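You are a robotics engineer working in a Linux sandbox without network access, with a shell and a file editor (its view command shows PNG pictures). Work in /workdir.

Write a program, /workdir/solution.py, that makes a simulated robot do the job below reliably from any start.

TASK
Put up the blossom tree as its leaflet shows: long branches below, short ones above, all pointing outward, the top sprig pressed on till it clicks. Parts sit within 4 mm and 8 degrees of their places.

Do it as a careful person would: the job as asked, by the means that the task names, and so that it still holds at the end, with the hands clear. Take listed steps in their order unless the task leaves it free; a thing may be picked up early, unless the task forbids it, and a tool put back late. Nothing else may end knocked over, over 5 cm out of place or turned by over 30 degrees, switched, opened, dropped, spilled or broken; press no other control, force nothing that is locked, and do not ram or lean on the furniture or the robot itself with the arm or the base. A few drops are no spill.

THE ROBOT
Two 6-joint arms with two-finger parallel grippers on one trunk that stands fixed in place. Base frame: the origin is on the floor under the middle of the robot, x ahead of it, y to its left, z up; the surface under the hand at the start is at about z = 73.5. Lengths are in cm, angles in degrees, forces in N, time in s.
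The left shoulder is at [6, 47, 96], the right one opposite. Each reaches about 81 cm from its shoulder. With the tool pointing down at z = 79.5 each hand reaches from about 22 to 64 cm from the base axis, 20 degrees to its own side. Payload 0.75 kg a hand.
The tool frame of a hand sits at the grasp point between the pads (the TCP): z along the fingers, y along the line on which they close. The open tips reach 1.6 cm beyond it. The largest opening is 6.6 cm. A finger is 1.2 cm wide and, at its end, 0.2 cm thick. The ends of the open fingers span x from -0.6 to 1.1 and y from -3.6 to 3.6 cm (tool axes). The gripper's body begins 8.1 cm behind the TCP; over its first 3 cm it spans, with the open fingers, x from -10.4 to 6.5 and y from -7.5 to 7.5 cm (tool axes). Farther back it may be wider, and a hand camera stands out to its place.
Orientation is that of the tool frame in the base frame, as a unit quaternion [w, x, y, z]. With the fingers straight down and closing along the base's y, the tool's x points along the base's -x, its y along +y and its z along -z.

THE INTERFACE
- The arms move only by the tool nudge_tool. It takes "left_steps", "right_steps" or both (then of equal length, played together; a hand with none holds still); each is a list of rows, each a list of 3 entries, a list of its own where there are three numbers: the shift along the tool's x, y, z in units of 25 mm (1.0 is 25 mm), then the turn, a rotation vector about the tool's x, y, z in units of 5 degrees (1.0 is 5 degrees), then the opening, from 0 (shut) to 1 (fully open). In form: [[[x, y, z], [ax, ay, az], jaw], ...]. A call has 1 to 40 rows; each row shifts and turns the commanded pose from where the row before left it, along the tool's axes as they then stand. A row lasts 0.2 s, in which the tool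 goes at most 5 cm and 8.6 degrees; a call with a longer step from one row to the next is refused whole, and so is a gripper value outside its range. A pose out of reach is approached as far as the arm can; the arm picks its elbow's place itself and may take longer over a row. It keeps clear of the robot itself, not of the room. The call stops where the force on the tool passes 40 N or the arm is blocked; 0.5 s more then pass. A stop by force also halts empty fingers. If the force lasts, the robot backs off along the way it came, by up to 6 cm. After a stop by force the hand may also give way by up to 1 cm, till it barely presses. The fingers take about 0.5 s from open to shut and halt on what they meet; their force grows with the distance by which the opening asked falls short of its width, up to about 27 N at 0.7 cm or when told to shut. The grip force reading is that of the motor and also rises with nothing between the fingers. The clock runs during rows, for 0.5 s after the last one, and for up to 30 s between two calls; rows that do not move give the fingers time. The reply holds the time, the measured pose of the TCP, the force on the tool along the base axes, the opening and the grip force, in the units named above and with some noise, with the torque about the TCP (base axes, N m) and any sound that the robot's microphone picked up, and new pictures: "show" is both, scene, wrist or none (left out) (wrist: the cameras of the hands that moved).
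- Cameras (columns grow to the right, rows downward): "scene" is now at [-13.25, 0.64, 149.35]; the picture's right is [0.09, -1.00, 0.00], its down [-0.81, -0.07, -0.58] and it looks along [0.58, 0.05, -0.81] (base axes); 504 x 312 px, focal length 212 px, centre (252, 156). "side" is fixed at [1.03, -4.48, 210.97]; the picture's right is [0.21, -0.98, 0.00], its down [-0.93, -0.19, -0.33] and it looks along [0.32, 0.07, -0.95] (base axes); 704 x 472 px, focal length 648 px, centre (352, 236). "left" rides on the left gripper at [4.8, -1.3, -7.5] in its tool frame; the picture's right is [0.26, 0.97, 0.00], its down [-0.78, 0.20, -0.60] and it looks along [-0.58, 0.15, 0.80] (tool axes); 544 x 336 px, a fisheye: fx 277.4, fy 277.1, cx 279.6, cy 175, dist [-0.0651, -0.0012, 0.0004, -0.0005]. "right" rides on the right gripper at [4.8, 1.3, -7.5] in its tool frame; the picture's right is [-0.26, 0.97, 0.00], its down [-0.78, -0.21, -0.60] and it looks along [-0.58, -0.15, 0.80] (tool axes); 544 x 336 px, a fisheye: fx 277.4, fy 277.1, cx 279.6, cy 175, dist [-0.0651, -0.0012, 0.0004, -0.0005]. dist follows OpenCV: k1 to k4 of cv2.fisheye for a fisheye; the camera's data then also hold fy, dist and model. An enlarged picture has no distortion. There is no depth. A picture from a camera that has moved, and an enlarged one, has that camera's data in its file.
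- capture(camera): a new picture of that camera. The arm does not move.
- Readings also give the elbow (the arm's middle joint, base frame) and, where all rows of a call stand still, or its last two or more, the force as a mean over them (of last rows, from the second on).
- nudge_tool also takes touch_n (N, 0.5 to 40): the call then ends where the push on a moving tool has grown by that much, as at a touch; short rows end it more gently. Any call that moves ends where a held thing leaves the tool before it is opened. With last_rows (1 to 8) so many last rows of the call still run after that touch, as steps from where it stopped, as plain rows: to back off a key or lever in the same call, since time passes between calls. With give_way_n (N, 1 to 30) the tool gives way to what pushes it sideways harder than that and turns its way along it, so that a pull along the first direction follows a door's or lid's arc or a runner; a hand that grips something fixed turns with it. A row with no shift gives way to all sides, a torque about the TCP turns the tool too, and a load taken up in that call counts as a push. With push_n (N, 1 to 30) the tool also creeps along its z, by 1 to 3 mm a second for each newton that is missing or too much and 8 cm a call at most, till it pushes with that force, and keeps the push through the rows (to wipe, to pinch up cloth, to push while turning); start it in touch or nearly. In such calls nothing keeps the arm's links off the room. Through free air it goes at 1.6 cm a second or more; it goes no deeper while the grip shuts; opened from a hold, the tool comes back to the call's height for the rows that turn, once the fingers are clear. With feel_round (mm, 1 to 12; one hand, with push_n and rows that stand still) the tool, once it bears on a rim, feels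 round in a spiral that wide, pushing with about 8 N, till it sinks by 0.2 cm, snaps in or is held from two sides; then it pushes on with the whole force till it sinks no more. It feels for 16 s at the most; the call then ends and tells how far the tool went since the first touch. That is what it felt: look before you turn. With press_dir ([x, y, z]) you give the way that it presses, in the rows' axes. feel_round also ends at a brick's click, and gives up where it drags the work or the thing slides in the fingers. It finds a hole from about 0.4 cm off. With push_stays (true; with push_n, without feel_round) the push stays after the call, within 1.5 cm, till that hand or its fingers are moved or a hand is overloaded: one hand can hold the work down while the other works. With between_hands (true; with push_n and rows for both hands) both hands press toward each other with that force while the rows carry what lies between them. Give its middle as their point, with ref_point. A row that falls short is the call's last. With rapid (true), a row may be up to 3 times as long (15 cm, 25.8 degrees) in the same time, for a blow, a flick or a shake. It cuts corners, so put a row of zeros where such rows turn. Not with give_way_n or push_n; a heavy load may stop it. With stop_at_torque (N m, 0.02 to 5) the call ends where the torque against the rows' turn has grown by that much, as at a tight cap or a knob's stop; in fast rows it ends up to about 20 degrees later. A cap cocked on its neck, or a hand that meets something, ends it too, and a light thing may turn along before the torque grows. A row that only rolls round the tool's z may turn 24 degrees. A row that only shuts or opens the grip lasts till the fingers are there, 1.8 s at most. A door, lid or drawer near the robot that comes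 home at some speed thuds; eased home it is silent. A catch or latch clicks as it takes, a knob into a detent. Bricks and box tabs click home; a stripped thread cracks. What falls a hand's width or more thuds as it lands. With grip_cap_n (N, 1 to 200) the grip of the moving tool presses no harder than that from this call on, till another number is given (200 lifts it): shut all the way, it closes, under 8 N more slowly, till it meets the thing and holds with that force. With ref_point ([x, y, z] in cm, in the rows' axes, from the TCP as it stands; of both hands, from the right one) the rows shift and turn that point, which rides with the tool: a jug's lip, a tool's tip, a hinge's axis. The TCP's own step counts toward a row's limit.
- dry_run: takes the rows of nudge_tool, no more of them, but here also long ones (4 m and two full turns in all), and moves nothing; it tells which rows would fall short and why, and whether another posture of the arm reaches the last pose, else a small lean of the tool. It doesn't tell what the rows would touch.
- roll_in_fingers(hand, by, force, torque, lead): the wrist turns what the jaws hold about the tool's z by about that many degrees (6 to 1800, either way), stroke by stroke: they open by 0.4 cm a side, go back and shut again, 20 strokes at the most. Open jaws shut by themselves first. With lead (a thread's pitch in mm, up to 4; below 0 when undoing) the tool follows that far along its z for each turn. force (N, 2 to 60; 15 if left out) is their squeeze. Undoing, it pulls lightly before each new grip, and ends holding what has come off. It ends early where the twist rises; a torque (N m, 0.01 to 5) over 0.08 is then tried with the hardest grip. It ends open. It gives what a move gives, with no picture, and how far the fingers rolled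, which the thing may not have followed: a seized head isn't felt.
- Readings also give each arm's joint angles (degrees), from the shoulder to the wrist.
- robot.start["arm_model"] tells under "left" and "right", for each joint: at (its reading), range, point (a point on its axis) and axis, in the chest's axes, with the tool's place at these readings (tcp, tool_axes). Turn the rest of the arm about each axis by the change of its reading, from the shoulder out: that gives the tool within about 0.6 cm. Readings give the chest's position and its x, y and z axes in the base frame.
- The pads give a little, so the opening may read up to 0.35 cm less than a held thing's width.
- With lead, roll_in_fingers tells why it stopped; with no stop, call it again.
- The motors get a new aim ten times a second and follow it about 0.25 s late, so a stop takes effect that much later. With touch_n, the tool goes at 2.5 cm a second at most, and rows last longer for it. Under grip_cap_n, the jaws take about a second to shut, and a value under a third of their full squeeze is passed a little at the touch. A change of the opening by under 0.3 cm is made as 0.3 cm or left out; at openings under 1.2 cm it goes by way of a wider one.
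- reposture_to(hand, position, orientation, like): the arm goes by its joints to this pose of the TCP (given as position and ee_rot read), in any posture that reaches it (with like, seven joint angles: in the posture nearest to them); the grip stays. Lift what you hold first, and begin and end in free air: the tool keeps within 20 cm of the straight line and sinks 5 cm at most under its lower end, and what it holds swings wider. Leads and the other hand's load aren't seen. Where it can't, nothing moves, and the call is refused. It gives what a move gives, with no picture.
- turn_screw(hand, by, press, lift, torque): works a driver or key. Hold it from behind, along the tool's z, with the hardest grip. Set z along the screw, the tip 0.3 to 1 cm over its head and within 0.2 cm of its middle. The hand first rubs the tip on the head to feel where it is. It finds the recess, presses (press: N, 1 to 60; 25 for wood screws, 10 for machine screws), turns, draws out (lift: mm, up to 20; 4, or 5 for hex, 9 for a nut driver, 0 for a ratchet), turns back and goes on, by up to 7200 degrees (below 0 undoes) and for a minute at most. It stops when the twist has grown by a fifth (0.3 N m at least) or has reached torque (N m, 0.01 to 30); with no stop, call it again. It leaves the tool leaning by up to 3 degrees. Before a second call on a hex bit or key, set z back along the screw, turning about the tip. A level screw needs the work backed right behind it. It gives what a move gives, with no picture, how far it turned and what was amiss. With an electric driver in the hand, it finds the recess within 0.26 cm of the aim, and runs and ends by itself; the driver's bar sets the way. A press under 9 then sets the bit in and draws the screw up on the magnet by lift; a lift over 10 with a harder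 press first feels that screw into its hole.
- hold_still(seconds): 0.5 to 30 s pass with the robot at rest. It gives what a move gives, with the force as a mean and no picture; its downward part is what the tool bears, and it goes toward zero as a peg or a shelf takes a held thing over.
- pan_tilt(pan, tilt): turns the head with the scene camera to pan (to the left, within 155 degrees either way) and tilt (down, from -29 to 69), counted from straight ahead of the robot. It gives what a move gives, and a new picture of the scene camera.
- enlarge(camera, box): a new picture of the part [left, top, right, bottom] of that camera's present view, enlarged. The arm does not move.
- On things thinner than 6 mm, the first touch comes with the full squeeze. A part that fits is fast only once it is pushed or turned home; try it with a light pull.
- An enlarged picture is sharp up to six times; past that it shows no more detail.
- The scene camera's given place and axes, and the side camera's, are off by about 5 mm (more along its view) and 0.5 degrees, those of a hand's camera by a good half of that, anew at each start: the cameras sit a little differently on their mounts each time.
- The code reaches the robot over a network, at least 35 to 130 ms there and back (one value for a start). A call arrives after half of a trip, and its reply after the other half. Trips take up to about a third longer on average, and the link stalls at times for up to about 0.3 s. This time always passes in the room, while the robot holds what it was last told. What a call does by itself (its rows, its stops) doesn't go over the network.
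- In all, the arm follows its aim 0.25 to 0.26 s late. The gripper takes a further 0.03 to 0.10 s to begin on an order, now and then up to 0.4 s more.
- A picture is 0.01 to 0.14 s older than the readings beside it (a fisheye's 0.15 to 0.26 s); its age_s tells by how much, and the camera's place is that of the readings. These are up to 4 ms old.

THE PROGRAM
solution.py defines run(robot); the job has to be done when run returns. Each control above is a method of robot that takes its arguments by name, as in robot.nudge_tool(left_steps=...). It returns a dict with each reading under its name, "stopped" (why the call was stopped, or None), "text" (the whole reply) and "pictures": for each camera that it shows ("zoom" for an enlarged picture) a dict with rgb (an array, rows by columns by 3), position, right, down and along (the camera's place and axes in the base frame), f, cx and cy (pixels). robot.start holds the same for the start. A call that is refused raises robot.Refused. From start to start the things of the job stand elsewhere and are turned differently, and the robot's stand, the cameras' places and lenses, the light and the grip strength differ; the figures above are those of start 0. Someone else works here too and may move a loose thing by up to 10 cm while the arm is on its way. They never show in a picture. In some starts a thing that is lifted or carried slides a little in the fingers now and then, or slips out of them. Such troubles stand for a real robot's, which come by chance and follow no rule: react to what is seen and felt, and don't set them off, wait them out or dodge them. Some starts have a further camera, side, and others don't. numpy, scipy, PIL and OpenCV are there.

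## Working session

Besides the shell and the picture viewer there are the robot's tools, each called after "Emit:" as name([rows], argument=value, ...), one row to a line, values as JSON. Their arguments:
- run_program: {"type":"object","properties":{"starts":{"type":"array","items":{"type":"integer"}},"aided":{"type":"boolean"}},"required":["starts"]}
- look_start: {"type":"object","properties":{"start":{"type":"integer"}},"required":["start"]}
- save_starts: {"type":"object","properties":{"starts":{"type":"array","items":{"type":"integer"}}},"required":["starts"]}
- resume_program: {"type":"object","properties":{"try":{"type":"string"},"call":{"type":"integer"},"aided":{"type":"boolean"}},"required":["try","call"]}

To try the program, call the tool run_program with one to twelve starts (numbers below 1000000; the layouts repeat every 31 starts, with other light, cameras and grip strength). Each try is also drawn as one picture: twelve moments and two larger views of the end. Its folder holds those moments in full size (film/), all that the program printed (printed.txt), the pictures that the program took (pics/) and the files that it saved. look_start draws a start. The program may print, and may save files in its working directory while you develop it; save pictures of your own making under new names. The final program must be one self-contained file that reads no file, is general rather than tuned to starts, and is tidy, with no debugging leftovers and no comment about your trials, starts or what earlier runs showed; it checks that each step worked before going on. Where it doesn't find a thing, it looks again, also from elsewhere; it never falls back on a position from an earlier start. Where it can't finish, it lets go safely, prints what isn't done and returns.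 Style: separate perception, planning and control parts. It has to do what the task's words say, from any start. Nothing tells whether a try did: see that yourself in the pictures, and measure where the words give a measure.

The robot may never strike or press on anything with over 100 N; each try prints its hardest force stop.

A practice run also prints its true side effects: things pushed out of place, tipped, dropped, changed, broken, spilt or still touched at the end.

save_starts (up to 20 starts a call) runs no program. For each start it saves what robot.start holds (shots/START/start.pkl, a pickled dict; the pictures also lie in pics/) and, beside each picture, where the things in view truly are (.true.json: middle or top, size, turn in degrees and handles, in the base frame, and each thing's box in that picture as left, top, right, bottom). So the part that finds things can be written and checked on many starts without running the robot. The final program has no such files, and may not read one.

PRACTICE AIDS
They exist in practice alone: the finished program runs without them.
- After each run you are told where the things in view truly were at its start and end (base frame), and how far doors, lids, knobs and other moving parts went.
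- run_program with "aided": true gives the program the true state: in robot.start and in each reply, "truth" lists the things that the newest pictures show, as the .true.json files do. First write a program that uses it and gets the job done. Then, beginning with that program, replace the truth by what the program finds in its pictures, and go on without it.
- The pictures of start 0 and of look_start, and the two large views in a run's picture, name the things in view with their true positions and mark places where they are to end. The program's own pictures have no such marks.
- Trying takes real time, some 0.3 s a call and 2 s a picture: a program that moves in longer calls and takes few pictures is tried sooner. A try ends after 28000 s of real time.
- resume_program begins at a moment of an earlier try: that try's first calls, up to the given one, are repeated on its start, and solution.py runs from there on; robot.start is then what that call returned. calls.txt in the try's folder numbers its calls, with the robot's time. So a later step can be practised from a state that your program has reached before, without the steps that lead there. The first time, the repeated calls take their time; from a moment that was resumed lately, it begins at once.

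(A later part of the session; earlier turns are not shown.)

```bash
cd /workdir; cat src/g_world.py src/h_motion.py src/i_grasps.py
```

```text
from f_vision import *

SHOT_SLACK = spread(0.03, 0.1)
TABLE = Shape([block([0, -40, TABLE_TOP - BOARD_TOP - 5], [36, 90, 5]), block([45, 0, 40], [12, 120, 60])])
ROBOT = Shape([block([-12, 0, 70], [30, 70, 13.5]), block([-10, 0, 110], [12, 18, 40], 2)])


def twists(F, point):
    """How a point moves and turns for each small step of the frame F along and about its own axes."""
    R = F[:3, :3]
    return np.block([[R, np.cross(R.T, point - F[:3, 3]).T], [np.zeros((3, 3)), R]])


class Body:
    """One thing of the kit, lying in the room or held in a hand."""

    def __init__(self, model):
        self.model, self.hand, self.sure = model, None, False


class Belief:
    """An extended Kalman filter over the joints' offsets, the cameras' mounts and the things' poses."""

    def __init__(self):
        self.value, self.cov = {}, np.zeros((0, 0))
        for hand in HANDS:
            self.put(("joints", hand), np.zeros(6), np.radians([1.5, 1.5, 1.5, 2.5, 2.5, 2.5]))
            self.put(hand, np.eye(4), spread(0.3, 0.4))
        self.put("scene", np.eye(4), spread([0.5, 0.5, 1.0], 0.5))

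    def copy(self):
        twin = Belief.__new__(Belief)
        twin.value, twin.cov = dict(self.value), self.cov.copy()
        return twin

    def span(self, key):
        first = 6 * list(self.value).index(key)
        return slice(first, first + 6)

    def put(self, key, value, sigma):
        """Set a part of the state anew; a body's doubt is about its middle, in the axes of the room or of its hand."""
        if key not in self.value:
            self.cov = np.pad(self.cov, (0, 6))
        self.value[key] = value
        at = self.span(key)
        self.cov[at], self.cov[:, at] = 0, 0
        self.loosen(key, sigma)

    def loosen(self, key, sigma, pivot=None):
        """Add doubt; a body may turn about a point of its own."""
        at, L = self.span(key), np.eye(6)
        if pivot is not None:
            L = twists(pose(p=apply(self.value[key], pivot)), apply(self.value[key], key.model.shape.middle))
        self.cov[at, at] += (L * np.square(sigma)) @ L.T

    def drop(self, key):
        at = self.span(key)
        self.cov = np.delete(np.delete(self.cov, at, 0), at, 1)
        del self.value[key]

    def nudge(self, step):
        for key, s in zip(list(self.value), step.reshape(-1, 6)):
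            T = self.value[key]
            if isinstance(key, Body):
                self.value[key] = moved(T, s, apply(T, key.model.shape.middle))
            else:
                self.value[key] = T + s if T.ndim == 1 else T @ pose(rot(s[3:]), s[:3])

    def tool(self, hand, joints):
        return forward(hand, joints[hand] + self.value["joints", hand])

    def camera(self, view):
        base = self.tool(view.camera, view.joints) @ camera_mount(view.camera) if view.camera in HANDS else view.given
        return base @ self.value[view.camera] @ self.value.get(view, np.eye(4))

    def place(self, body, joints):
        return self.value[body] if body.hand is None else self.tool(body.hand, joints) @ self.value[body]

    def swing(self, body, joints, point):
        """How a point that rides on the body moves and turns in the room with each part of the state."""
        middle, A = apply(self.place(body, joints), body.model.shape.middle), np.zeros((6, len(self.cov)))
        A[:, self.span(body)] = twists(pose(self.tool(body.hand, joints)[:3, :3] if body.hand else None, middle), point)
        if body.hand:
            A[:, self.span(("joints", body.hand))] = jacobian(body.hand, joints[body.hand] + self.value["joints", body.hand], point)
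        return A

    def sway(self, view, body):
        """The same for the body's middle as the view's camera sees it."""
        middle = apply(self.place(body, view.joints), body.model.shape.middle)
        A = self.swing(body, view.joints, middle)
        for key in (view.camera, view):
            if key in self.value:
                A[:, self.span(key)] = -twists(self.camera(view), middle)
        if view.camera in HANDS:
            A[:, self.span(("joints", view.camera))] -= jacobian(view.camera, view.joints[view.camera] + self.value["joints", view.camera], middle)
        return A

    def doubt(self, A):
        """The size, in cm and in degrees, of the error of a pose that changes with the state as A tells."""
        variance = np.diag(A @ self.cov @ A.T)
        return np.sqrt(variance[:3].sum()), np.degrees(np.sqrt(variance[3:].sum()))

    def hand_to(self, body, hand, joints):
        """From now on the body rides in that hand, or rests in the room."""
        T, at = self.place(body, joints), self.span(body)
        middle, F = apply(T, body.model.shape.middle), np.eye(len(self.cov))
        F[at] = self.swing(body, joints, middle)
        if hand:
            tool = self.tool(hand, joints)
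            F[at, self.span(("joints", hand))] -= jacobian(hand, joints[hand] + self.value["joints", hand], middle)
            F[at], T = np.kron(np.eye(2), tool[:3, :3].T) @ F[at], inv(tool) @ T
        self.value[body], self.cov, body.hand = T, F @ self.cov @ F.T, hand
        self.loosen(body, spread(0.02, 0.1))

    def trace(self, pairs, guesses, reaches=(0.2, 0.12, 0.08)):
        """Fit outlines for pairs of (view, body, test of what hides it), starting from guessed poses of the bodies.

        Returns the new belief, and for each pair the lengths of edge matched and open to view."""
        new = self.copy()
        views = list(dict.fromkeys(pair[0] for pair in pairs))
        for view in views:
            new.put(view, np.eye(4), SHOT_SLACK)
        prior, total = np.linalg.inv(new.cov), np.zeros(len(new.cov))
        for reach in (None, *reaches):
            marks = [reach and view.edges(body.model, inv(new.camera(view)) @ new.place(body, view.joints), reach, hides) for view, body, hides in pairs]
            for _ in range(3):
                H, g, lengths = prior.copy(), prior @ total, []
                for (view, body, _), mark in zip(pairs, marks):
                    camera, T = new.camera(view), new.place(body, view.joints)
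                    if reach:
                        h, slope, length = edge_terms(view, camera, T, body.model, mark, reach)
                        lengths.append(length)
                    else:
                        goal, middle = camera @ inv(self.camera(view)) @ guesses[body], body.model.shape.middle
                        h = np.diag(spread(0.02, 0.2) ** -2)
                        slope = h @ np.r_[apply(T, middle) - apply(goal, middle), rotvec(T[:3, :3] @ goal[:3, :3].T)]
                    A = new.sway(view, body)
                    H, g = H + A.T @ h @ A, g + A.T @ slope
                step = -np.linalg.solve(H, g)
                new.nudge(step)
                total += step
        new.cov = np.linalg.inv(H)
        for view in views:
            new.drop(view)
        return new, np.array(lengths)


class Room:
    """All that is known: the belief, the things, how far the tree is built, and the arms' latest readings."""

    def __init__(self):
        self.belief, self.joints, self.openings = Belief(), {}, {}
        self.board, self.pot, self.trunk = Body(BOARD), Body(POT), Body(TRUNK)
        self.parts, self.mounted, self.planted = [], {}, False

    def known(self, body):
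        return body in self.belief.value

    def place(self, body):
        return self.belief.place(body, self.joints)

    def middle(self, body):
        return apply(self.place(body), body.model.shape.middle)

    def posture(self, hand):
        return self.joints[hand] + self.belief.value["joints", hand]

    def tool(self, hand):
        return forward(hand, self.posture(hand))

    def load(self, hand):
        return next((body for body in [self.trunk] + self.parts if body.hand == hand), None)

    def loose(self):
        return [part for part in self.parts if part.hand is None]

    def add(self, model, T, sigma):
        self.parts.append(Body(model))
        self.belief.put(self.parts[-1], T, sigma)
        return self.parts[-1]

    def forget(self, body):
        if self.known(body):
            self.belief.drop(body)
        body.hand, body.sure, self.parts = None, False, [part for part in self.parts if part is not body]

    def things(self, without=(), joints=None):
        """Shapes and poses of the kit."""
        bodies = [body for body in [self.pot, self.trunk] + self.parts if self.known(body) and body not in without]
        things = [(body.model.shape, self.belief.place(body, joints or self.joints)) for body in bodies]
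        if self.known(self.trunk) and "mounted" not in without:
            things += [(PLACES[index][0].shape, self.place(self.trunk) @ seat) for index, seat in self.mounted.items()]
        return things

    def furniture(self, sunk=0.0):
        board = self.place(self.board)
        return [(BOARD.shape, board @ shift(z=-sunk)), (TABLE, board @ shift(z=-sunk)), (BLOCKS, board), (LEAFLET, board), (ROBOT, np.eye(4))]

    def hands(self, hands=HANDS, joints=None, openings=None):
        return [(gripper((openings or self.openings)[hand]), self.belief.tool(hand, joints or self.joints)) for hand in hands]

    def limbs(self, hands=HANDS):
        return self.hands(hands) + [(arm_shape(hand, self.posture(hand)), np.eye(4)) for hand in hands]

    def obstacles(self, hand, without=()):
        return self.things([self.load(hand), *without]) + self.furniture() + self.limbs([OTHER[hand]])

    def floor_gap(self, model, T):
        """Height of the lowest point over the board or the table, for each pose of a stack."""
        balls = carry(inv(self.place(self.board)) @ T, model.shape.balls)
        on_board = (np.abs(balls[..., :2]) < BOARD_HALF).all(-1)
        return (balls[..., 2] - balls[..., 3] + np.where(on_board, 0, BOARD_TOP - TABLE_TOP)).min(-1)
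from g_world import *

SAFE_GAP = 2.0
LEVERS = np.array([50.0, 45.0, 40.0, 14.0, 20.0, 10.0])


class Setback(Exception):
    """A step did not go as planned; the job goes on from a fresh look."""


def travel(a, b):
    """Rough length, in cm, of the move between two sets of joint angles."""
    return np.linalg.norm((np.asarray(b) - a) * LEVERS, axis=-1)


class Reach:
    """One arm, with what it carries, among obstacles."""

    def __init__(self, hand, things, opening, load=None, bounds=None, margin=0.0):
        self.hand, self.things, self.bounds = hand, things, bounds
        self.shape = gripper(opening)
        self.balls = self.shape.balls if load is None else np.r_[self.shape.balls, load]
        self.rear = self.balls[(self.balls[:, 2] > -14) & (np.hypot(*self.balls[:, :2].T) > 4.5)]
        self.balls = self.balls + [0, 0, 0, margin]

    def tool_gap(self, T, enough=SAFE_GAP):
        return clearance(self.things, carry(T, self.balls), enough)

    def arm_gap(self, q, enough=SAFE_GAP):
        links, rear = arm_balls(self.hand, q), carry(forward(self.hand, q), self.rear)
        between = np.linalg.norm(links[..., :-1, None, :3] - rear[..., None, :, :3], axis=-1)
        own = (between - links[..., :-1, None, 3] - rear[..., None, :, 3]).min((-1, -2))
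        return np.minimum(clearance(self.things, links, enough), own)

    def gap(self, q, enough=SAFE_GAP):
        T = forward(self.hand, q)
        gap = np.minimum(self.tool_gap(T, enough), self.arm_gap(q, enough))
        return gap if self.bounds is None else np.minimum(gap, self.bounds(T))

    def route(self, start, goal):
        """Joint-space waypoints from start to goal that keep clear of everything."""
        ends = np.array([start, goal])
        floors = self.gap(ends) - 0.1

        def free(a, b):
            if (min(abs(a[4]), abs(b[4])) < 0.2 or a[4] * b[4] < 0) and abs(a[3] - b[3]) > 0.2 + 1.6 * abs(a[4] - b[4]):
                return False
            q = np.linspace(a, b, 2 + int(travel(a, b) / 1.5))
            need = np.minimum(SAFE_GAP - 0.01, (floors + 0.1 * travel(q[:, None], ends)).min(1))
            return all((self.gap(q[part]) >= need[part]).all() for part in (slice(2, None, 5), slice(None)) if len(q[part]))

        if free(start, goal):
            return [start, goal]
        raised = [nearest_posture(self.hand, shift(z=up) @ forward(self.hand, q) @ shift(z=-back), q)
                  for up, back in ((6, 4), (0, 8), (14, 6), (10, 14)) for q in ends]
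        trees = [[(start, None)], [(goal, None)]]
        for attempt in range(400):
            if attempt < len(raised):
                side, target = attempt % 2, raised[attempt]
            else:
                side = attempt % 2
                centre = raised[RANDOM.integers(len(raised))] if attempt % 3 else np.mean(raised[-2:], 0)
                target = centre + RANDOM.normal(size=6) * RANDOM.choice([3, 8, 16]) / LEVERS
            if not in_range(target) or self.gap(target) < min(SAFE_GAP - 0.01, floors[side] + 0.5):
                continue
            links = [None, None]
            for s in (side, 1 - side):
                order = np.argsort(travel(np.array([node[0] for node in trees[s]]), target))
                links[s] = next((trees[s][i] for i in order[:2] if free(trees[s][i][0], target)), None)
            if links[0] and links[1]:
                return straighten(lineage(links[0])[::-1] + [target] + lineage(links[1]), free)
            for s in (0, 1):
                if links[s]:
                    trees[s].append((target, links[s]))
        return None

    def viewpoints(self, now, points, scenery, used=(), distance=(15, 24), rise=(25, 85), count=2500):
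        """Postures, best first, from which the hand's camera sees the points, and from a new side."""
        target, mount = points.mean(0), camera_mount(self.hand)
        toward = (spin(2, RANDOM.uniform(-np.pi, np.pi, count)) @ spin(1, np.radians(RANDOM.uniform(*rise, count))))
        C = np.tile(np.eye(4), (count, 1, 1))
        C[:, :3, :3] = (toward @ spin(1, np.pi / 2) @ spin(2, RANDOM.uniform(-np.pi, np.pi, count))
                        @ spin(0, RANDOM.uniform(-0.45, 0.15, count)) @ spin(1, RANDOM.uniform(-0.35, 0.35, count)))
        C[:, :3, 3] = target - toward[..., 0] * RANDOM.uniform(*distance, (count, 1))
        q = inverse(self.hand, C @ inv(mount)).reshape(-1, 6)
        side = np.repeat(-toward[..., 0], 2, 0)
        cost = travel(now, q) / 60 + 0.5 * (np.abs(q[:, 4]) < 0.3)
        for direction in used:
            cost += 3 * np.maximum(0.9 - np.arccos(np.clip(side @ direction, -1, 1)), 0)
        order = np.flatnonzero(in_range(q))
        order, found = order[np.argsort(cost[order])], []
        for part in np.array_split(order, 1 + len(order) // 150):
            found += list(part[self.gap(q[part]) > SAFE_GAP - 0.01]) if len(part) else []
            if len(found) >= 70:
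                break
        if not found:
            return []
        T = forward(self.hand, q[found])
        seen = in_sight(scenery, (T @ mount)[:, :3, 3], points) & in_sight([(self.shape, np.eye(4))], mount[:3, 3], apply(inv(T), points))
        return list(q[found][np.argsort(cost[found] - 4 * seen.mean(1))[:4]])


def lineage(node):
    return [] if node is None else [node[0]] + lineage(node[1])


def straighten(path, free):
    for last in range(len(path) - 1, 1, -1):
        if free(path[0], path[last]):
            return [path[0]] + straighten(path[last:], free)
    return path if len(path) < 3 else [path[0]] + straighten(path[1:], free)


def line(hand, q, goal, step=0.6):
    """Joint angles along the straight way of the tool from the posture q to the pose goal."""
    T = forward(hand, q)
    far, angle = apart(T, goal)
    path = [q]
    for t in np.linspace(0, 1, 2 + int(max(far / step, angle / 3)))[1:]:
        path.append(nearest_posture(hand, blend(T, goal, t), path[-1]))
from h_motion import *

PLAY, BACK = 1.3, 4.5


def padded(opening):
    """Balls that fill a hand, with a margin that grows from the fingertips to its body."""
    balls = gripper(opening).balls.copy()
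    balls[:, 3] += np.clip(-0.07 * balls[:, 2], 0, 0.5)
    return balls


class Grasps:
    """All the ways to hold one kind of part: tool poses in the part's frame, with width, site and drawback."""

    def __init__(self, model, sites):
        rows = []
        for site, (point, axis, width, step, depths, drawback) in enumerate(sites):
            base = frame(point, axis, [1, 0, 0.01])
            for azimuth in np.arange(0, 180 if step else 1, step or 1):
                for lean in range(0, 360, 15):
                    for depth in depths:
                        G = base @ turn(2, azimuth) @ turn(1, lean) @ shift(z=depth - 1.6)
                        cost = drawback + 0.8 * (depths[0] - depth)
                        rows += [(G, width, site, cost), (G @ turn(2, 180), width, site, cost)]
        self.model = model
        self.tool, self.width, self.site, self.cost = (np.array(column) for column in zip(*rows))
        self.point = np.array([site[0] for site in sites], float)[self.site]
        gaps = np.array([self.own_gap(G, width) for G, width in zip(self.tool, self.width)])
        self.cost = self.cost + 2 * np.maximum(0.45 - gaps, 0)
        for name in ("tool", "width", "site", "cost", "point"):
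            setattr(self, name, getattr(self, name)[gaps > 0.1])

    def own_gap(self, G, width):
        """How far the part stays from the hand that comes up to it and shuts, where it is not to be touched."""
        part = carry(inv(G), self.model.shape.balls)
        shut = gripper(width + 0.5).distance(part[:, :3]) - part[:, 3]
        coming = np.concatenate([part + [0, 0, back, 0] for back in (0, 1.5, 3)])
        return min(shut.min() + 0.25, (gripper(width + PLAY).distance(coming[:, :3]) - coming[:, 3]).min())

    def beside(self, G, width, wanted):
        """Drawback of each wanted grasp while another hand holds the part with G; infinite where the hands would meet."""
        cost, other = np.full(len(self.tool), np.inf), [(gripper(width + 0.6 * PLAY), G)]
        wanted = wanted & (self.tool[:, :3, 2] @ G[:3, 2] < 0.6)
        for own in np.unique(self.width[wanted]):
            rows = np.flatnonzero(wanted & (self.width == own))
            gap = clearance(other, carry(self.tool[rows], padded(own + PLAY)), 1.0)
            cost[rows] = np.where(gap > 0.3, 2.5 * (1 - gap) ** 2, np.inf)
        return cost

    @cached_property
    def pairs(self):
        """The same for every two grasps."""
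        cost = np.array([self.beside(G, width, self.site > site) for G, width, site in zip(self.tool, self.width, self.site)], np.float32)
        return np.minimum(cost, cost.T)


@lru_cache(maxsize=None)
def grasps_for(model):
    peg = ([0, 0, -1.3], UP, 0.8, 90, (0.6,), 0.3)
    knob = ([0, 0, 1.3], UP, 1.4, 0, (0.8, 0.4), 0.0)
    sites = {"long": [knob, peg, ([1.7, 0, 1.73], [1, 0, 0.09], 1.04, 15, (0.6,), 0.7), ([3.0, 0, 1.94], [1, 0, 0.33], 0.97, 15, (0.55,), 1.2)],
             "short": [knob, peg, ([1.65, 0, 1.9], [1, 0, 0.45], 1.0, 15, (0.6, 0.35), 0.9)],
             "sprig": [([0, 0, 1.2], UP, 2.1, 15, (0.9, 0.55), 0.0)],
             "trunk": [([0, 0, 14.6], UP, 2.15, 15, (0.9,), 0.0), ([0, 0, 1.3], UP, 1.6, 90, (0.9,), 1.0)]}
    return Grasps(model, sites[model.name])
```

```bash
cd /workdir; cat src/j_eyes.py src/k_control.py
```

```text
from g_world import *

HEAD_PAN, HEAD_TILT, TILE = -3, 50, (105, 65)
GOOD_MATCH = 0.55
LEAST_EDGE = {"pot": 25, "trunk": 20, "long": 4.5, "short": 4.0, "sprig": 2.5}
AT_REST = spread([0.06, 0.06, 0.03], 0.6)


class Eyes:
    """Takes pictures, and finds and follows the things of the kit in them."""

    def __init__(self, robot, room):
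        self.robot, self.room = robot, room
        self.lenses = {camera: robot.start["pictures"][camera] for camera in HANDS}
        self.lenses["scene"] = robot.pan_tilt(pan=HEAD_PAN, tilt=HEAD_TILT)["pictures"]["scene"]
        self.tints = {camera: [] for camera in self.lenses}

    def eye(self, camera):
        lens, room = self.lenses[camera], self.room
        base = room.tool(camera) @ camera_mount(camera) if camera in HANDS else frame(lens["position"], lens["along"], lens["right"])
        return base @ room.belief.value[camera]

    def spots(self, camera, points):
        """Where points lie in the camera's plain picture."""
        lens, X = self.lenses[camera], apply(inv(self.eye(camera)), points)
        radius = np.hypot(X[:, 0], X[:, 1]) + 1e-9
        angle = np.minimum(np.arctan2(radius, X[:, 2]), 1.4)
        bent = angle * (1 + lens["dist"][0] * angle ** 2 + lens["dist"][1] * angle ** 4) if camera in HANDS else np.tan(angle)
        return [lens["cx"], lens["cy"]] + X[:, :2] * (lens["f"] * bent / radius)[:, None]

    def enlarge(self, camera, box):
        return self.robot.enlarge(camera=camera, box=[int(edge) for edge in box])["pictures"]["zoom"]

    def view(self, camera, picture, distance):
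        tint = board_tint(picture["rgb"])
        self.tints[camera] += [] if tint is None else [tint]
        tint = np.median(self.tints[camera] or self.tints["scene"] or [BOARD_TINT], 0)
        return View(picture, camera, tint, distance, dict(self.room.joints), dict(self.room.openings))

    def shoot(self, camera, centre, radius):
        """An enlarged view of a ball of the room, in a list; empty if the camera does not face it."""
        eye, size = self.eye(camera), np.array(self.lenses[camera]["rgb"].shape[1::-1])
        distance = apply(inv(eye), centre)[2]
        if distance < 3:
            return []
        spots = self.spots(camera, apply(frame(centre, centre - eye[:3, 3], eye[:3, 0]), circle(radius, 0)))
        rim = [60, 0] if camera in HANDS else [0, 0]
        low, high = np.maximum(spots.min(0), rim), np.minimum(spots.max(0), size - rim)
        if (high - low).min() < 20:
            return []
        return [self.view(camera, self.enlarge(camera, np.r_[low, high]), distance)]

    def panorama(self):
        """The whole table in one sharp view, joined from enlarged tiles of the scene camera."""
        spots = self.spots("scene", grid([22, 82], [-48, 40], [74, 84]))
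        low, high = np.maximum(spots.min(0), 0), np.minimum(spots.max(0), self.lenses["scene"]["rgb"].shape[1::-1])
        corners = grid(*[np.linspace(a, b - size, int(np.ceil((b - a) / (size - 1)))).astype(int) for a, b, size in zip(low, high, TILE)])
        tiles = [self.enlarge("scene", np.r_[corner, corner + TILE]) for corner in corners]
        centres = np.array([[tile["cx"], tile["cy"]] for tile in tiles])
        centre = centres.max(0)
        size = (centre - centres.min(0) + tiles[0]["rgb"].shape[1::-1]).astype(int)
        rgb = np.zeros((size[1], size[0], 3), np.uint8)
        for tile, offset in zip(tiles, centre - centres):
            cv2.warpAffine(tile["rgb"], np.c_[np.eye(2), offset], size.tolist(), rgb, cv2.INTER_LINEAR, cv2.BORDER_TRANSPARENT)
        return self.view("scene", {**tiles[0], "rgb": rgb, "cx": centre[0], "cy": centre[1]}, 98)

    def shots(self, views):
        return [(view, self.room.belief.camera(view)) for view in views]

    def fronts(self, view, without):
        """What may stand in front of a thing in this view."""
        return self.room.things(without, view.joints) + self.room.hands(HANDS, view.joints, view.openings)

    def screens(self, views, without):
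        return [view.screen(self.fronts(view, without) + [(BLOCKS, self.room.place(self.room.board))], camera) for view, camera in self.shots(views)]

    def best_fit(self, views, guesses, screens, prior=None):
        """Of guesses (model, pose), the one whose edges and colours suit best: score, model, pose, and edge lengths."""
        shots, fits = self.shots(views), []
        for model, T in guesses:
            T, (matched, open_) = snap(model, shots, T, screens)
            score = agreement(model, shots, T[None], 0.15)[0] + 0.5 * matched - 0.15 * open_ + (prior or self.gravity(model))(T[None])[0]
            fits.append((score, model, T, np.array([matched, open_])))
        return max(fits, key=lambda fit: fit[0])

    def near(self, belief, views, body, screens):
        """The best pose for a body within its doubt."""
        model, T = body.model, belief.place(body, views[-1].joints)
        middle, A = apply(T, model.shape.middle), belief.sway(views[-1], body)
        doubt = A @ belief.cov @ A.T + np.diag(spread(0.06, 0.4) ** 2)
        firmness = np.linalg.inv(doubt)

        def prior(poses):
            d = np.c_[apply(poses, [model.shape.middle])[:, 0] - middle, rotvec(poses[:, :3, :3] @ T[:3, :3].T)]
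            return -0.4 * np.sqrt(np.einsum("ni,ij,nj->n", d, firmness, d) + 4)

        fit = self.best_fit(views, [(model, T)], screens, prior)
        if fit[3][0] < 0.78 * fit[3][1]:
            for view, camera in self.shots(views):
                view.uncover()
                view.cover(self.fronts(view, [body]), camera, apply(inv(camera), middle)[2] - 1, -0.05)
            steps = RANDOM.multivariate_normal(np.zeros(6), doubt, 2000) * RANDOM.uniform(0, 2, (2000, 1))
            poses = jiggle(np.repeat(T[None], len(steps), 0), model.shape.middle, steps)
            poses, _ = climb(model, self.shots(views), poses, prior, np.minimum(np.sqrt(np.diag(doubt)), spread(0.5, 9)), 15)
            fit = max(fit, self.best_fit(views, [(model, guess) for guess in poses[:3]], screens, prior), key=lambda fit: fit[0])
        return fit[2]

    def observe(self, views, *bodies):
        """Refine the poses of bodies from views; returns those that were found where they were thought to be."""
        room = self.room
        if not views:
            return []
        screens = {body: self.screens(views, [body]) for body in bodies}
        guesses = {body: self.near(room.belief, views, body, screens[body]) for body in bodies}
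        pairs = [(view, body, hides) for body in bodies for view, hides in zip(views, screens[body])]
        while pairs:
            belief, lengths = room.belief.trace(pairs, guesses)
            good = (lengths[:, 0] > 0.35 * lengths[:, 1]) & (lengths[:, 0] > 1)
            for body in bodies:
                own = np.array([pair[1] is body for pair in pairs])
                matched, open_ = lengths[own].sum(0)
                good &= ~own | (matched > max(GOOD_MATCH * open_, LEAST_EDGE[body.model.name]))
            if good.all():
                room.belief = belief
                break
            pairs = [pair for pair, keep in zip(pairs, good) if keep]
        return [body for body in bodies if any(pair[1] is body for pair in pairs)]

    def present(self, views, body):
        """Whether the colours, at least, show the body where it is thought to be."""
        self.clear_known(views, [body])
        return bool(views) and agreement(body.model, self.shots(views), self.room.place(body)[None], 0.15)[0] > 0.5

    def find_board(self, view):
        t, (x, y) = np.linspace(-1, 1, 14), BOARD_HALF
        rim = np.r_[np.c_[np.full(14, -x), y * t], np.c_[25 * t - 6, np.full(14, y)], np.c_[25 * t - 6, np.full(14, -y)]]
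        outward = np.repeat([[-1, 0], [0, 1], [0, -1]], 14, 0)
        X = np.r_[np.c_[rim - outward, np.zeros(len(rim))], np.c_[rim + 1.2 * outward, np.full(len(rim), TABLE_TOP - BOARD_TOP)]]
        poses = upright(grid(np.arange(46, 76, 0.7), np.arange(-22, 16, 0.7), [BOARD_TOP], np.arange(-7.5, 8, 1.5)))
        contrast = view.blurred(view.layer("board") - view.layer("table") - view.layer("bark"), 0.7)
        seen = view.read(contrast[None], 0, view.pixel(apply(inv(self.room.belief.camera(view)) @ poses, X)))
        score = seen[:, :len(rim)].mean(1) - seen[:, len(rim):].mean(1)
        if score.max() > 0.6:
            board, T = self.room.board, poses[score.argmax()]
            self.room.belief.put(board, T, spread([1, 1, 0.02], [0.02, 0.02, 1]))
            self.room.belief, _ = self.room.belief.trace([(view, board, None)], {board: T}, (1, 0.6, 0.3, 0.2))

    def field(self, heights):
        """Points of a grid over the board and the table round it, outside the leaflet."""
        X = grid(np.arange(-37, 22, 0.5), np.arange(-48, 45, 0.5), heights)
        return apply(self.room.place(self.room.board), X[(X[:, 0] < 10) | (np.abs(X[:, 1]) > 21)])

    def resting(self, model, turns, spot, eye):
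        """Poses that rest on the board with the model's coloured part where the eye sees the spot."""
        T, balls, heart = turns.copy(), carry(turns, model.shape.balls), apply(turns, [model.heart])[:, 0]
        height = BOARD_TOP - 0.2 - (balls[..., 2] - balls[..., 3]).min(-1) + heart[:, 2]
        T[:, :3, 3] = eye + (spot - eye) * ((height - eye[2]) / (spot[2] - eye[2]))[:, None] - heart
        return T

    def gravity(self, model):
        def prior(T):
            gap = 0 * T[:, 0, 0] if model is TRUNK and self.room.planted else self.room.floor_gap(model, T)
            return -3 * np.maximum(-gap - 0.3, 0) - 1.5 * np.maximum(gap - 0.3, 0)
        return prior

    def clear_known(self, views, without=()):
        for view, camera in self.shots(views):
            view.uncover()
            view.cover(self.fronts(view, without) + [(LEAFLET, self.room.place(self.room.board))], camera)

    def adopt(self, views, body, fit, sigma):
        """Take a fitted pose for the body's, if its edges bear that out."""
        _, body.model, T, (matched, open_) = fit
        self.room.belief.put(body, T, sigma)
        return matched > GOOD_MATCH * open_ and bool(self.observe(views, body))

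    def find_pot(self, views):
        pot, shots = self.room.pot, self.shots(views)
        self.room.forget(pot)
        self.clear_known(views)
        for spot in patches(shots, "moss", self.field([MOSS_TOP]), 3, 2):
            around = np.arange(-3, 3.1, 0.5)
            poses = upright(grid(spot[0] + around, spot[1] + around, [BOARD_TOP], np.arange(-45, 45, 5)))
            poses, _ = climb(POT, shots, poses, lambda T: 0, spread([0.5, 0.5, 0], [0, 0, 6]), 15)
            fit = self.best_fit(views, [(POT, T) for T in poses[:2]], self.screens(views, [pot]))
            level = upright([[*fit[2][:2, 3], BOARD_TOP, yaw_of(fit[2])]])[0]
            if self.adopt(views, pot, (0, POT, level, fit[3]), spread([0.6, 0.6, 0.03], [0.1, 0.1, 4])):
                return
        self.room.forget(pot)

    def find_trunk(self, views):
        room, shots = self.room, self.shots(views)
        room.forget(room.trunk)
        self.clear_known(views)
        standing = np.array([turn(2, yaw) for yaw in range(0, 360, 8)])
        if room.planted and room.known(room.pot):
            poses = room.place(room.pot) @ np.array([turn(2, 90 * k) @ TRUNK_SEAT for k in range(4)])
        else:
            spots = patches(shots, "socket", self.field([3, 6, 9, 12] if len(views) > 1 else [8]), 0.7, 7)
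            if not spots:
                return
            spot, around = np.median(spots, 0), np.arange(-4, 4.1, 1)
            poses = []
            for turns, offsets in ((standing, around), (all_turns()[np.abs(all_turns()[:, 2, 2]) < 0.6], around[1::2])):
                resting = self.resting(TRUNK, turns, spot, shots[0][1][:3, 3])
                poses += list(climb(TRUNK, shots, np.concatenate([shift(x, y) @ resting for x, y in grid(offsets, offsets)]), self.gravity(TRUNK))[0][:2])
            poses = [climb(TRUNK, shots, (T @ turn(2, 90 * k))[None], self.gravity(TRUNK), keep=6)[0][0] for T in poses for k in range(4)]
            poses = np.array(poses)[np.argsort(-agreement(TRUNK, shots, np.array(poses), 0.15))[:5]]
        fit = self.best_fit(views, [(TRUNK, T) for T in poses], self.screens(views, [room.trunk, "mounted"]))
        if not self.adopt(views, room.trunk, fit, spread(0.5, 4)):
            room.forget(room.trunk)

    def hanging(self, point, spot):
        """Poses in all orientations with a point of the thing at the spot."""
        poses = all_turns().copy()
        poses[:, :3, 3] = spot - apply(poses, [point])[:, 0]
        return poses

    def blossom_guesses(self, shots, spot):
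        """For each kind of part, likely poses with its blossoms at the spot."""
        guesses, stands = [], self.room.place(self.room.board) @ STANDS
        for model in (LONG, SHORT, SPRIG):
            poses = self.hanging(model.heart, spot) if len(shots) > 1 else self.resting(model, all_turns(), spot, shots[0][1][:3, 3])
            guesses += [(model, T) for T in climb(model, shots, poses, self.gravity(model))[0][:3]]
            if model is not SPRIG:
                score = agreement(model, shots, stands, 0.4) - 99 * (np.linalg.norm(apply(stands, [model.heart])[:, 0] - spot, axis=1) > 8)
                guesses += [(model, stands[score.argmax()])] * int(score.max() > 0)
        return guesses

    def peg_guesses(self, shots, spot):
        poses = self.hanging([0, 0, -BRANCH_PEG / 2], spot)
        return [(model, T) for model in (LONG, SHORT) for T in climb(model, shots, poses, self.gravity(model), spread(0.2, 9))[0][:2]]

    def find_parts(self, views, centre=None, radius=7.5):
        """Find the loose parts anew: all from one far view, or those round a point from close views.

        Returns the parts whose edges the close views bear out."""
        room, shots, close = self.room, self.shots(views), centre is not None
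        old = [(part, room.place(part)) for part in room.loose() if not close or norm(room.middle(part) - centre) < radius]
        X = self.field(np.arange(-0.5, 9, 0.5) if close else [2])
        X = X[np.linalg.norm((X - centre)[:, :2], axis=1) < radius] if close else X
        lots, found = [[(part.model, T)] for part, T in old], []
        for part, _ in old:
            room.forget(part)
        for _ in range(2):
            self.clear_known(views)
            lots += [self.blossom_guesses(shots, spot) for spot in patches(shots, "bloom", X, 1.5, 3 if close else 12)]
            lots += [self.peg_guesses(shots, spot) for spot in patches(shots, "peg", X, 0.35, 2 * close)]
            screens = self.screens(views, [])
            for _, model, T, _ in sorted((self.best_fit(views, lot, screens) for lot in lots), key=lambda fit: -fit[0]):
                whole, blossoms = (agreement(model, shots, T[None], 0.15, paint)[0] for paint in (None, "bloom"))
                if whole > 1.5 and blossoms > 0.3 and clearance(room.things(), carry(T, model.shape.balls), 0) > -0.9:
                    found.append(room.add(model, T, spread(0.4, 6)))
                    for view, camera in shots:
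                        view.cover([(model.shape, T)], camera)
            lots = []
        for part, T in old:
            if agreement(part.model, shots, T[None], 0.15)[0] > -1 and clearance(room.things(), carry(T, part.model.shape.balls), 0) > -0.5:
                room.add(part.model, T, spread(0.4, 6))
        for part in found:
            part.sure = close and bool(self.observe(views, part))
        return [part for part in found if part.sure]
from j_eyes import *
from i_grasps import *

# A joint rests off its command by a sag, and by a friction band against its last move; both grow with its load.
SAG, SAG_SLOPE = np.radians([0, -0.12, 0, 0, 0, 0]), np.radians([0, -0.85, -0.95, -5.8, -3.5, 0])
BAND, BAND_SLOPE = np.radians([0.23, 0.18, 0.2, 0.09, 0.07, 0.15]), np.radians([0, 0.37, 0.35, 0.8, 0.7, 0])
CARRIED = np.array([[1.2, 1, 1], [1.2, 1, 1], [0, 1, 1], [0, 0, 1], [0, 0, 1], [0, 0, 1]])
STIFFNESS = np.array([70.0, 500.0, 400.0, 22.0, 70.0, 12.0]) * 100


def lag(hand, q):
    """The sag and the friction band of each joint."""
    T, axes, points = chain(hand, q)
    masses = np.stack([points[2], points[3], apply(T, [-1, 0, -12])])
    load = -(np.cross(axes[:, None], masses - points[:, None])[..., 2] * CARRIED).sum(1) / 100
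    return SAG + SAG_SLOPE * load, BAND + BAND_SLOPE * np.abs(load)


class Arm:
    """Drives one arm in joint space, allowing for the sag and friction of its soft joints."""

    def __init__(self, robot, room, hand):
        self.robot, self.room, self.hand = robot, room, hand
        self.take(robot.start)
        self.asked, self.extra, self.aim, self.adrift = FULL_OPENING, np.zeros(6), self.read, True

    def take(self, reply):
        """Keep a reply's readings; the joint readings are refined by the finer reading of the position."""
        for hand in HANDS:
            q = np.radians(np.delete(reply[hand + "_joint angles"], 2))
            tcp = forward(hand, q)[:3, 3]
            J = jacobian(hand, q, tcp)[:3]
            self.room.joints[hand] = q + J.T @ np.linalg.solve(J @ J.T + 400 * np.eye(3), reply[hand + "_position"] - tcp)
            self.room.openings[hand] = reply[hand + "_grip_width"]
        self.reply = reply

    @property
    def read(self):
        return self.room.joints[self.hand]

    @property
    def q(self):
        return self.room.posture(self.hand)

    @property
    def tool(self):
        return self.room.tool(self.hand)

    def rows(self, aims, pace):
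        """Rows of the robot's steps that lead the command through these joint angles."""
        rows, last = [], self.aim
        for aim in aims:
            count = 1 + int(np.abs(aim - last).max() / np.radians(11 * pace))
            while True:
                T = forward(self.hand, np.linspace(last, aim, count + 1))
                step = inv(T[:-1]) @ T[1:]
                turns = np.degrees(rotvec(step[:, :3, :3]))
                excess = max(np.linalg.norm(step[:, :3, 3], axis=1).max() / 4.0, np.linalg.norm(turns, axis=1).max() / 8.4) / pace
                if excess <= 1:
                    break
                count = max(count + 1, int(count * excess))
            rows += [[(s[:3, 3] / 2.5).tolist(), (w / 5).tolist(), self.asked / FULL_OPENING] for s, w in zip(step, turns)]
            last = aim
        return rows

    def command(self, aims, pace=1.0, rest=0):
        rows = self.rows(list(aims) + [aims[-1]] * rest, pace)
        for first in range(0, len(rows), 40):
            self.take(self.robot.nudge_tool(**{self.hand + "_steps": rows[first:first + 40]}))
            if self.reply["stopped"]:
                self.aim, self.extra, self.adrift = self.read + lag(self.hand, self.read)[0], np.zeros(6), True
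                raise Setback(f"the {self.hand} arm stopped: {self.reply['stopped']}")
        self.aim = np.array(aims[-1])

    def learn(self, before, sense):
        """Take the lag of the joints that slid freely as a correction of the model."""
        sag, band = lag(self.hand, self.read)
        sliding = (self.read - before) * sense > np.radians(0.08)
        self.extra = np.where(sliding, self.aim - self.read - sag - sense * band, self.extra)

    def follow(self, path, pace=1.0, rest=1, corners=False, free=True, force=None):
        """Go through joint waypoints, the first being where the arm is; a force (point, vector) is led in on the way."""
        path, before = np.array(path) - self.room.belief.value["joints", self.hand], self.read
        count = len(path) - 1
        ahead = path[np.minimum(np.arange(count) + (1 if corners else 3), count)] - path[:-1]
        ahead[-1] = path[-1] - path[max(count - (1 if corners else 3), 0)]
        sense = np.clip(ahead / np.radians(0.06), -1, 1)
        sag, band = np.swapaxes([lag(self.hand, q) for q in path[1:]], 0, 1)
        aims = path[1:] + sag + sense * band + self.extra
        if force is not None:
            aims += np.linspace(0, 1, count + 1)[1:, None] * (force[1] @ jacobian(self.hand, self.q, force[0])[:3]) / STIFFNESS
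        self.command(np.repeat(aims, 2, 0)[:-1] if corners else aims, pace, rest)
        if free:
            self.learn(before, np.trunc(sense[-1]))

    def slide(self, goal, step=0.6, **options):
        """Move the tool in a straight line."""
        self.follow(line(self.hand, self.q, goal, step), **options)

    def settle(self, goal, point=(0, 0, 0), tolerance=0.07, tries=5):
        """Correct the joints one by one until a point of the tool is where the goal pose has it."""
        for _ in range(tries):
            far, angle = apart(self.tool, goal, point)
            if far < tolerance and angle < 8 * tolerance or far > 1.5:
                break
            at, before, weight = apply(self.tool, point), self.read, np.array([1, 1, 1, 6, 6, 6.0])
            J = jacobian(self.hand, self.q, at) * weight[:, None]
            error = np.r_[apply(goal, point) - at, rotvec(goal[:3, :3] @ self.tool[:3, :3].T)] * weight
            step = np.linalg.solve(J.T @ J + np.diag([30, 60, 40, 0.5, 2, 0.5]), J.T @ error)
            step[np.abs(step) * np.linalg.norm(J, axis=0) < 0.2 * tolerance] = 0
            sag, band = lag(self.hand, self.read)
            sense, lead = np.sign(step), self.aim - self.read - sag - self.extra
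            self.command([self.read + sag + self.extra + np.where(sense * lead > band, lead, sense * band) + step], rest=1)
            self.learn(before, sense)
        return apart(self.tool, goal, point)[0]

    def grip(self, opening, rest=2):
        self.asked = min(opening, FULL_OPENING)
        self.command([self.aim], rest=rest)
        return self.room.openings[self.hand]

    def anchor(self):
        """Make the robot's command agree with ours again, where the arm is; only in free air."""
        self.aim, self.extra = self.read + lag(self.hand, self.read)[0], np.zeros(6)
        T, angles = forward(self.hand, self.aim), np.degrees(self.aim).tolist()
        quaternion = np.roll(Rotation.from_matrix(T[:3, :3]).as_quat(), 1)
        self.take(self.robot.reposture_to(hand=self.hand, position=T[:3, 3].tolist(), orientation=quaternion.tolist(),
                                          like=angles[:2] + [0.0] + angles[2:]))
        self.adrift = False
```

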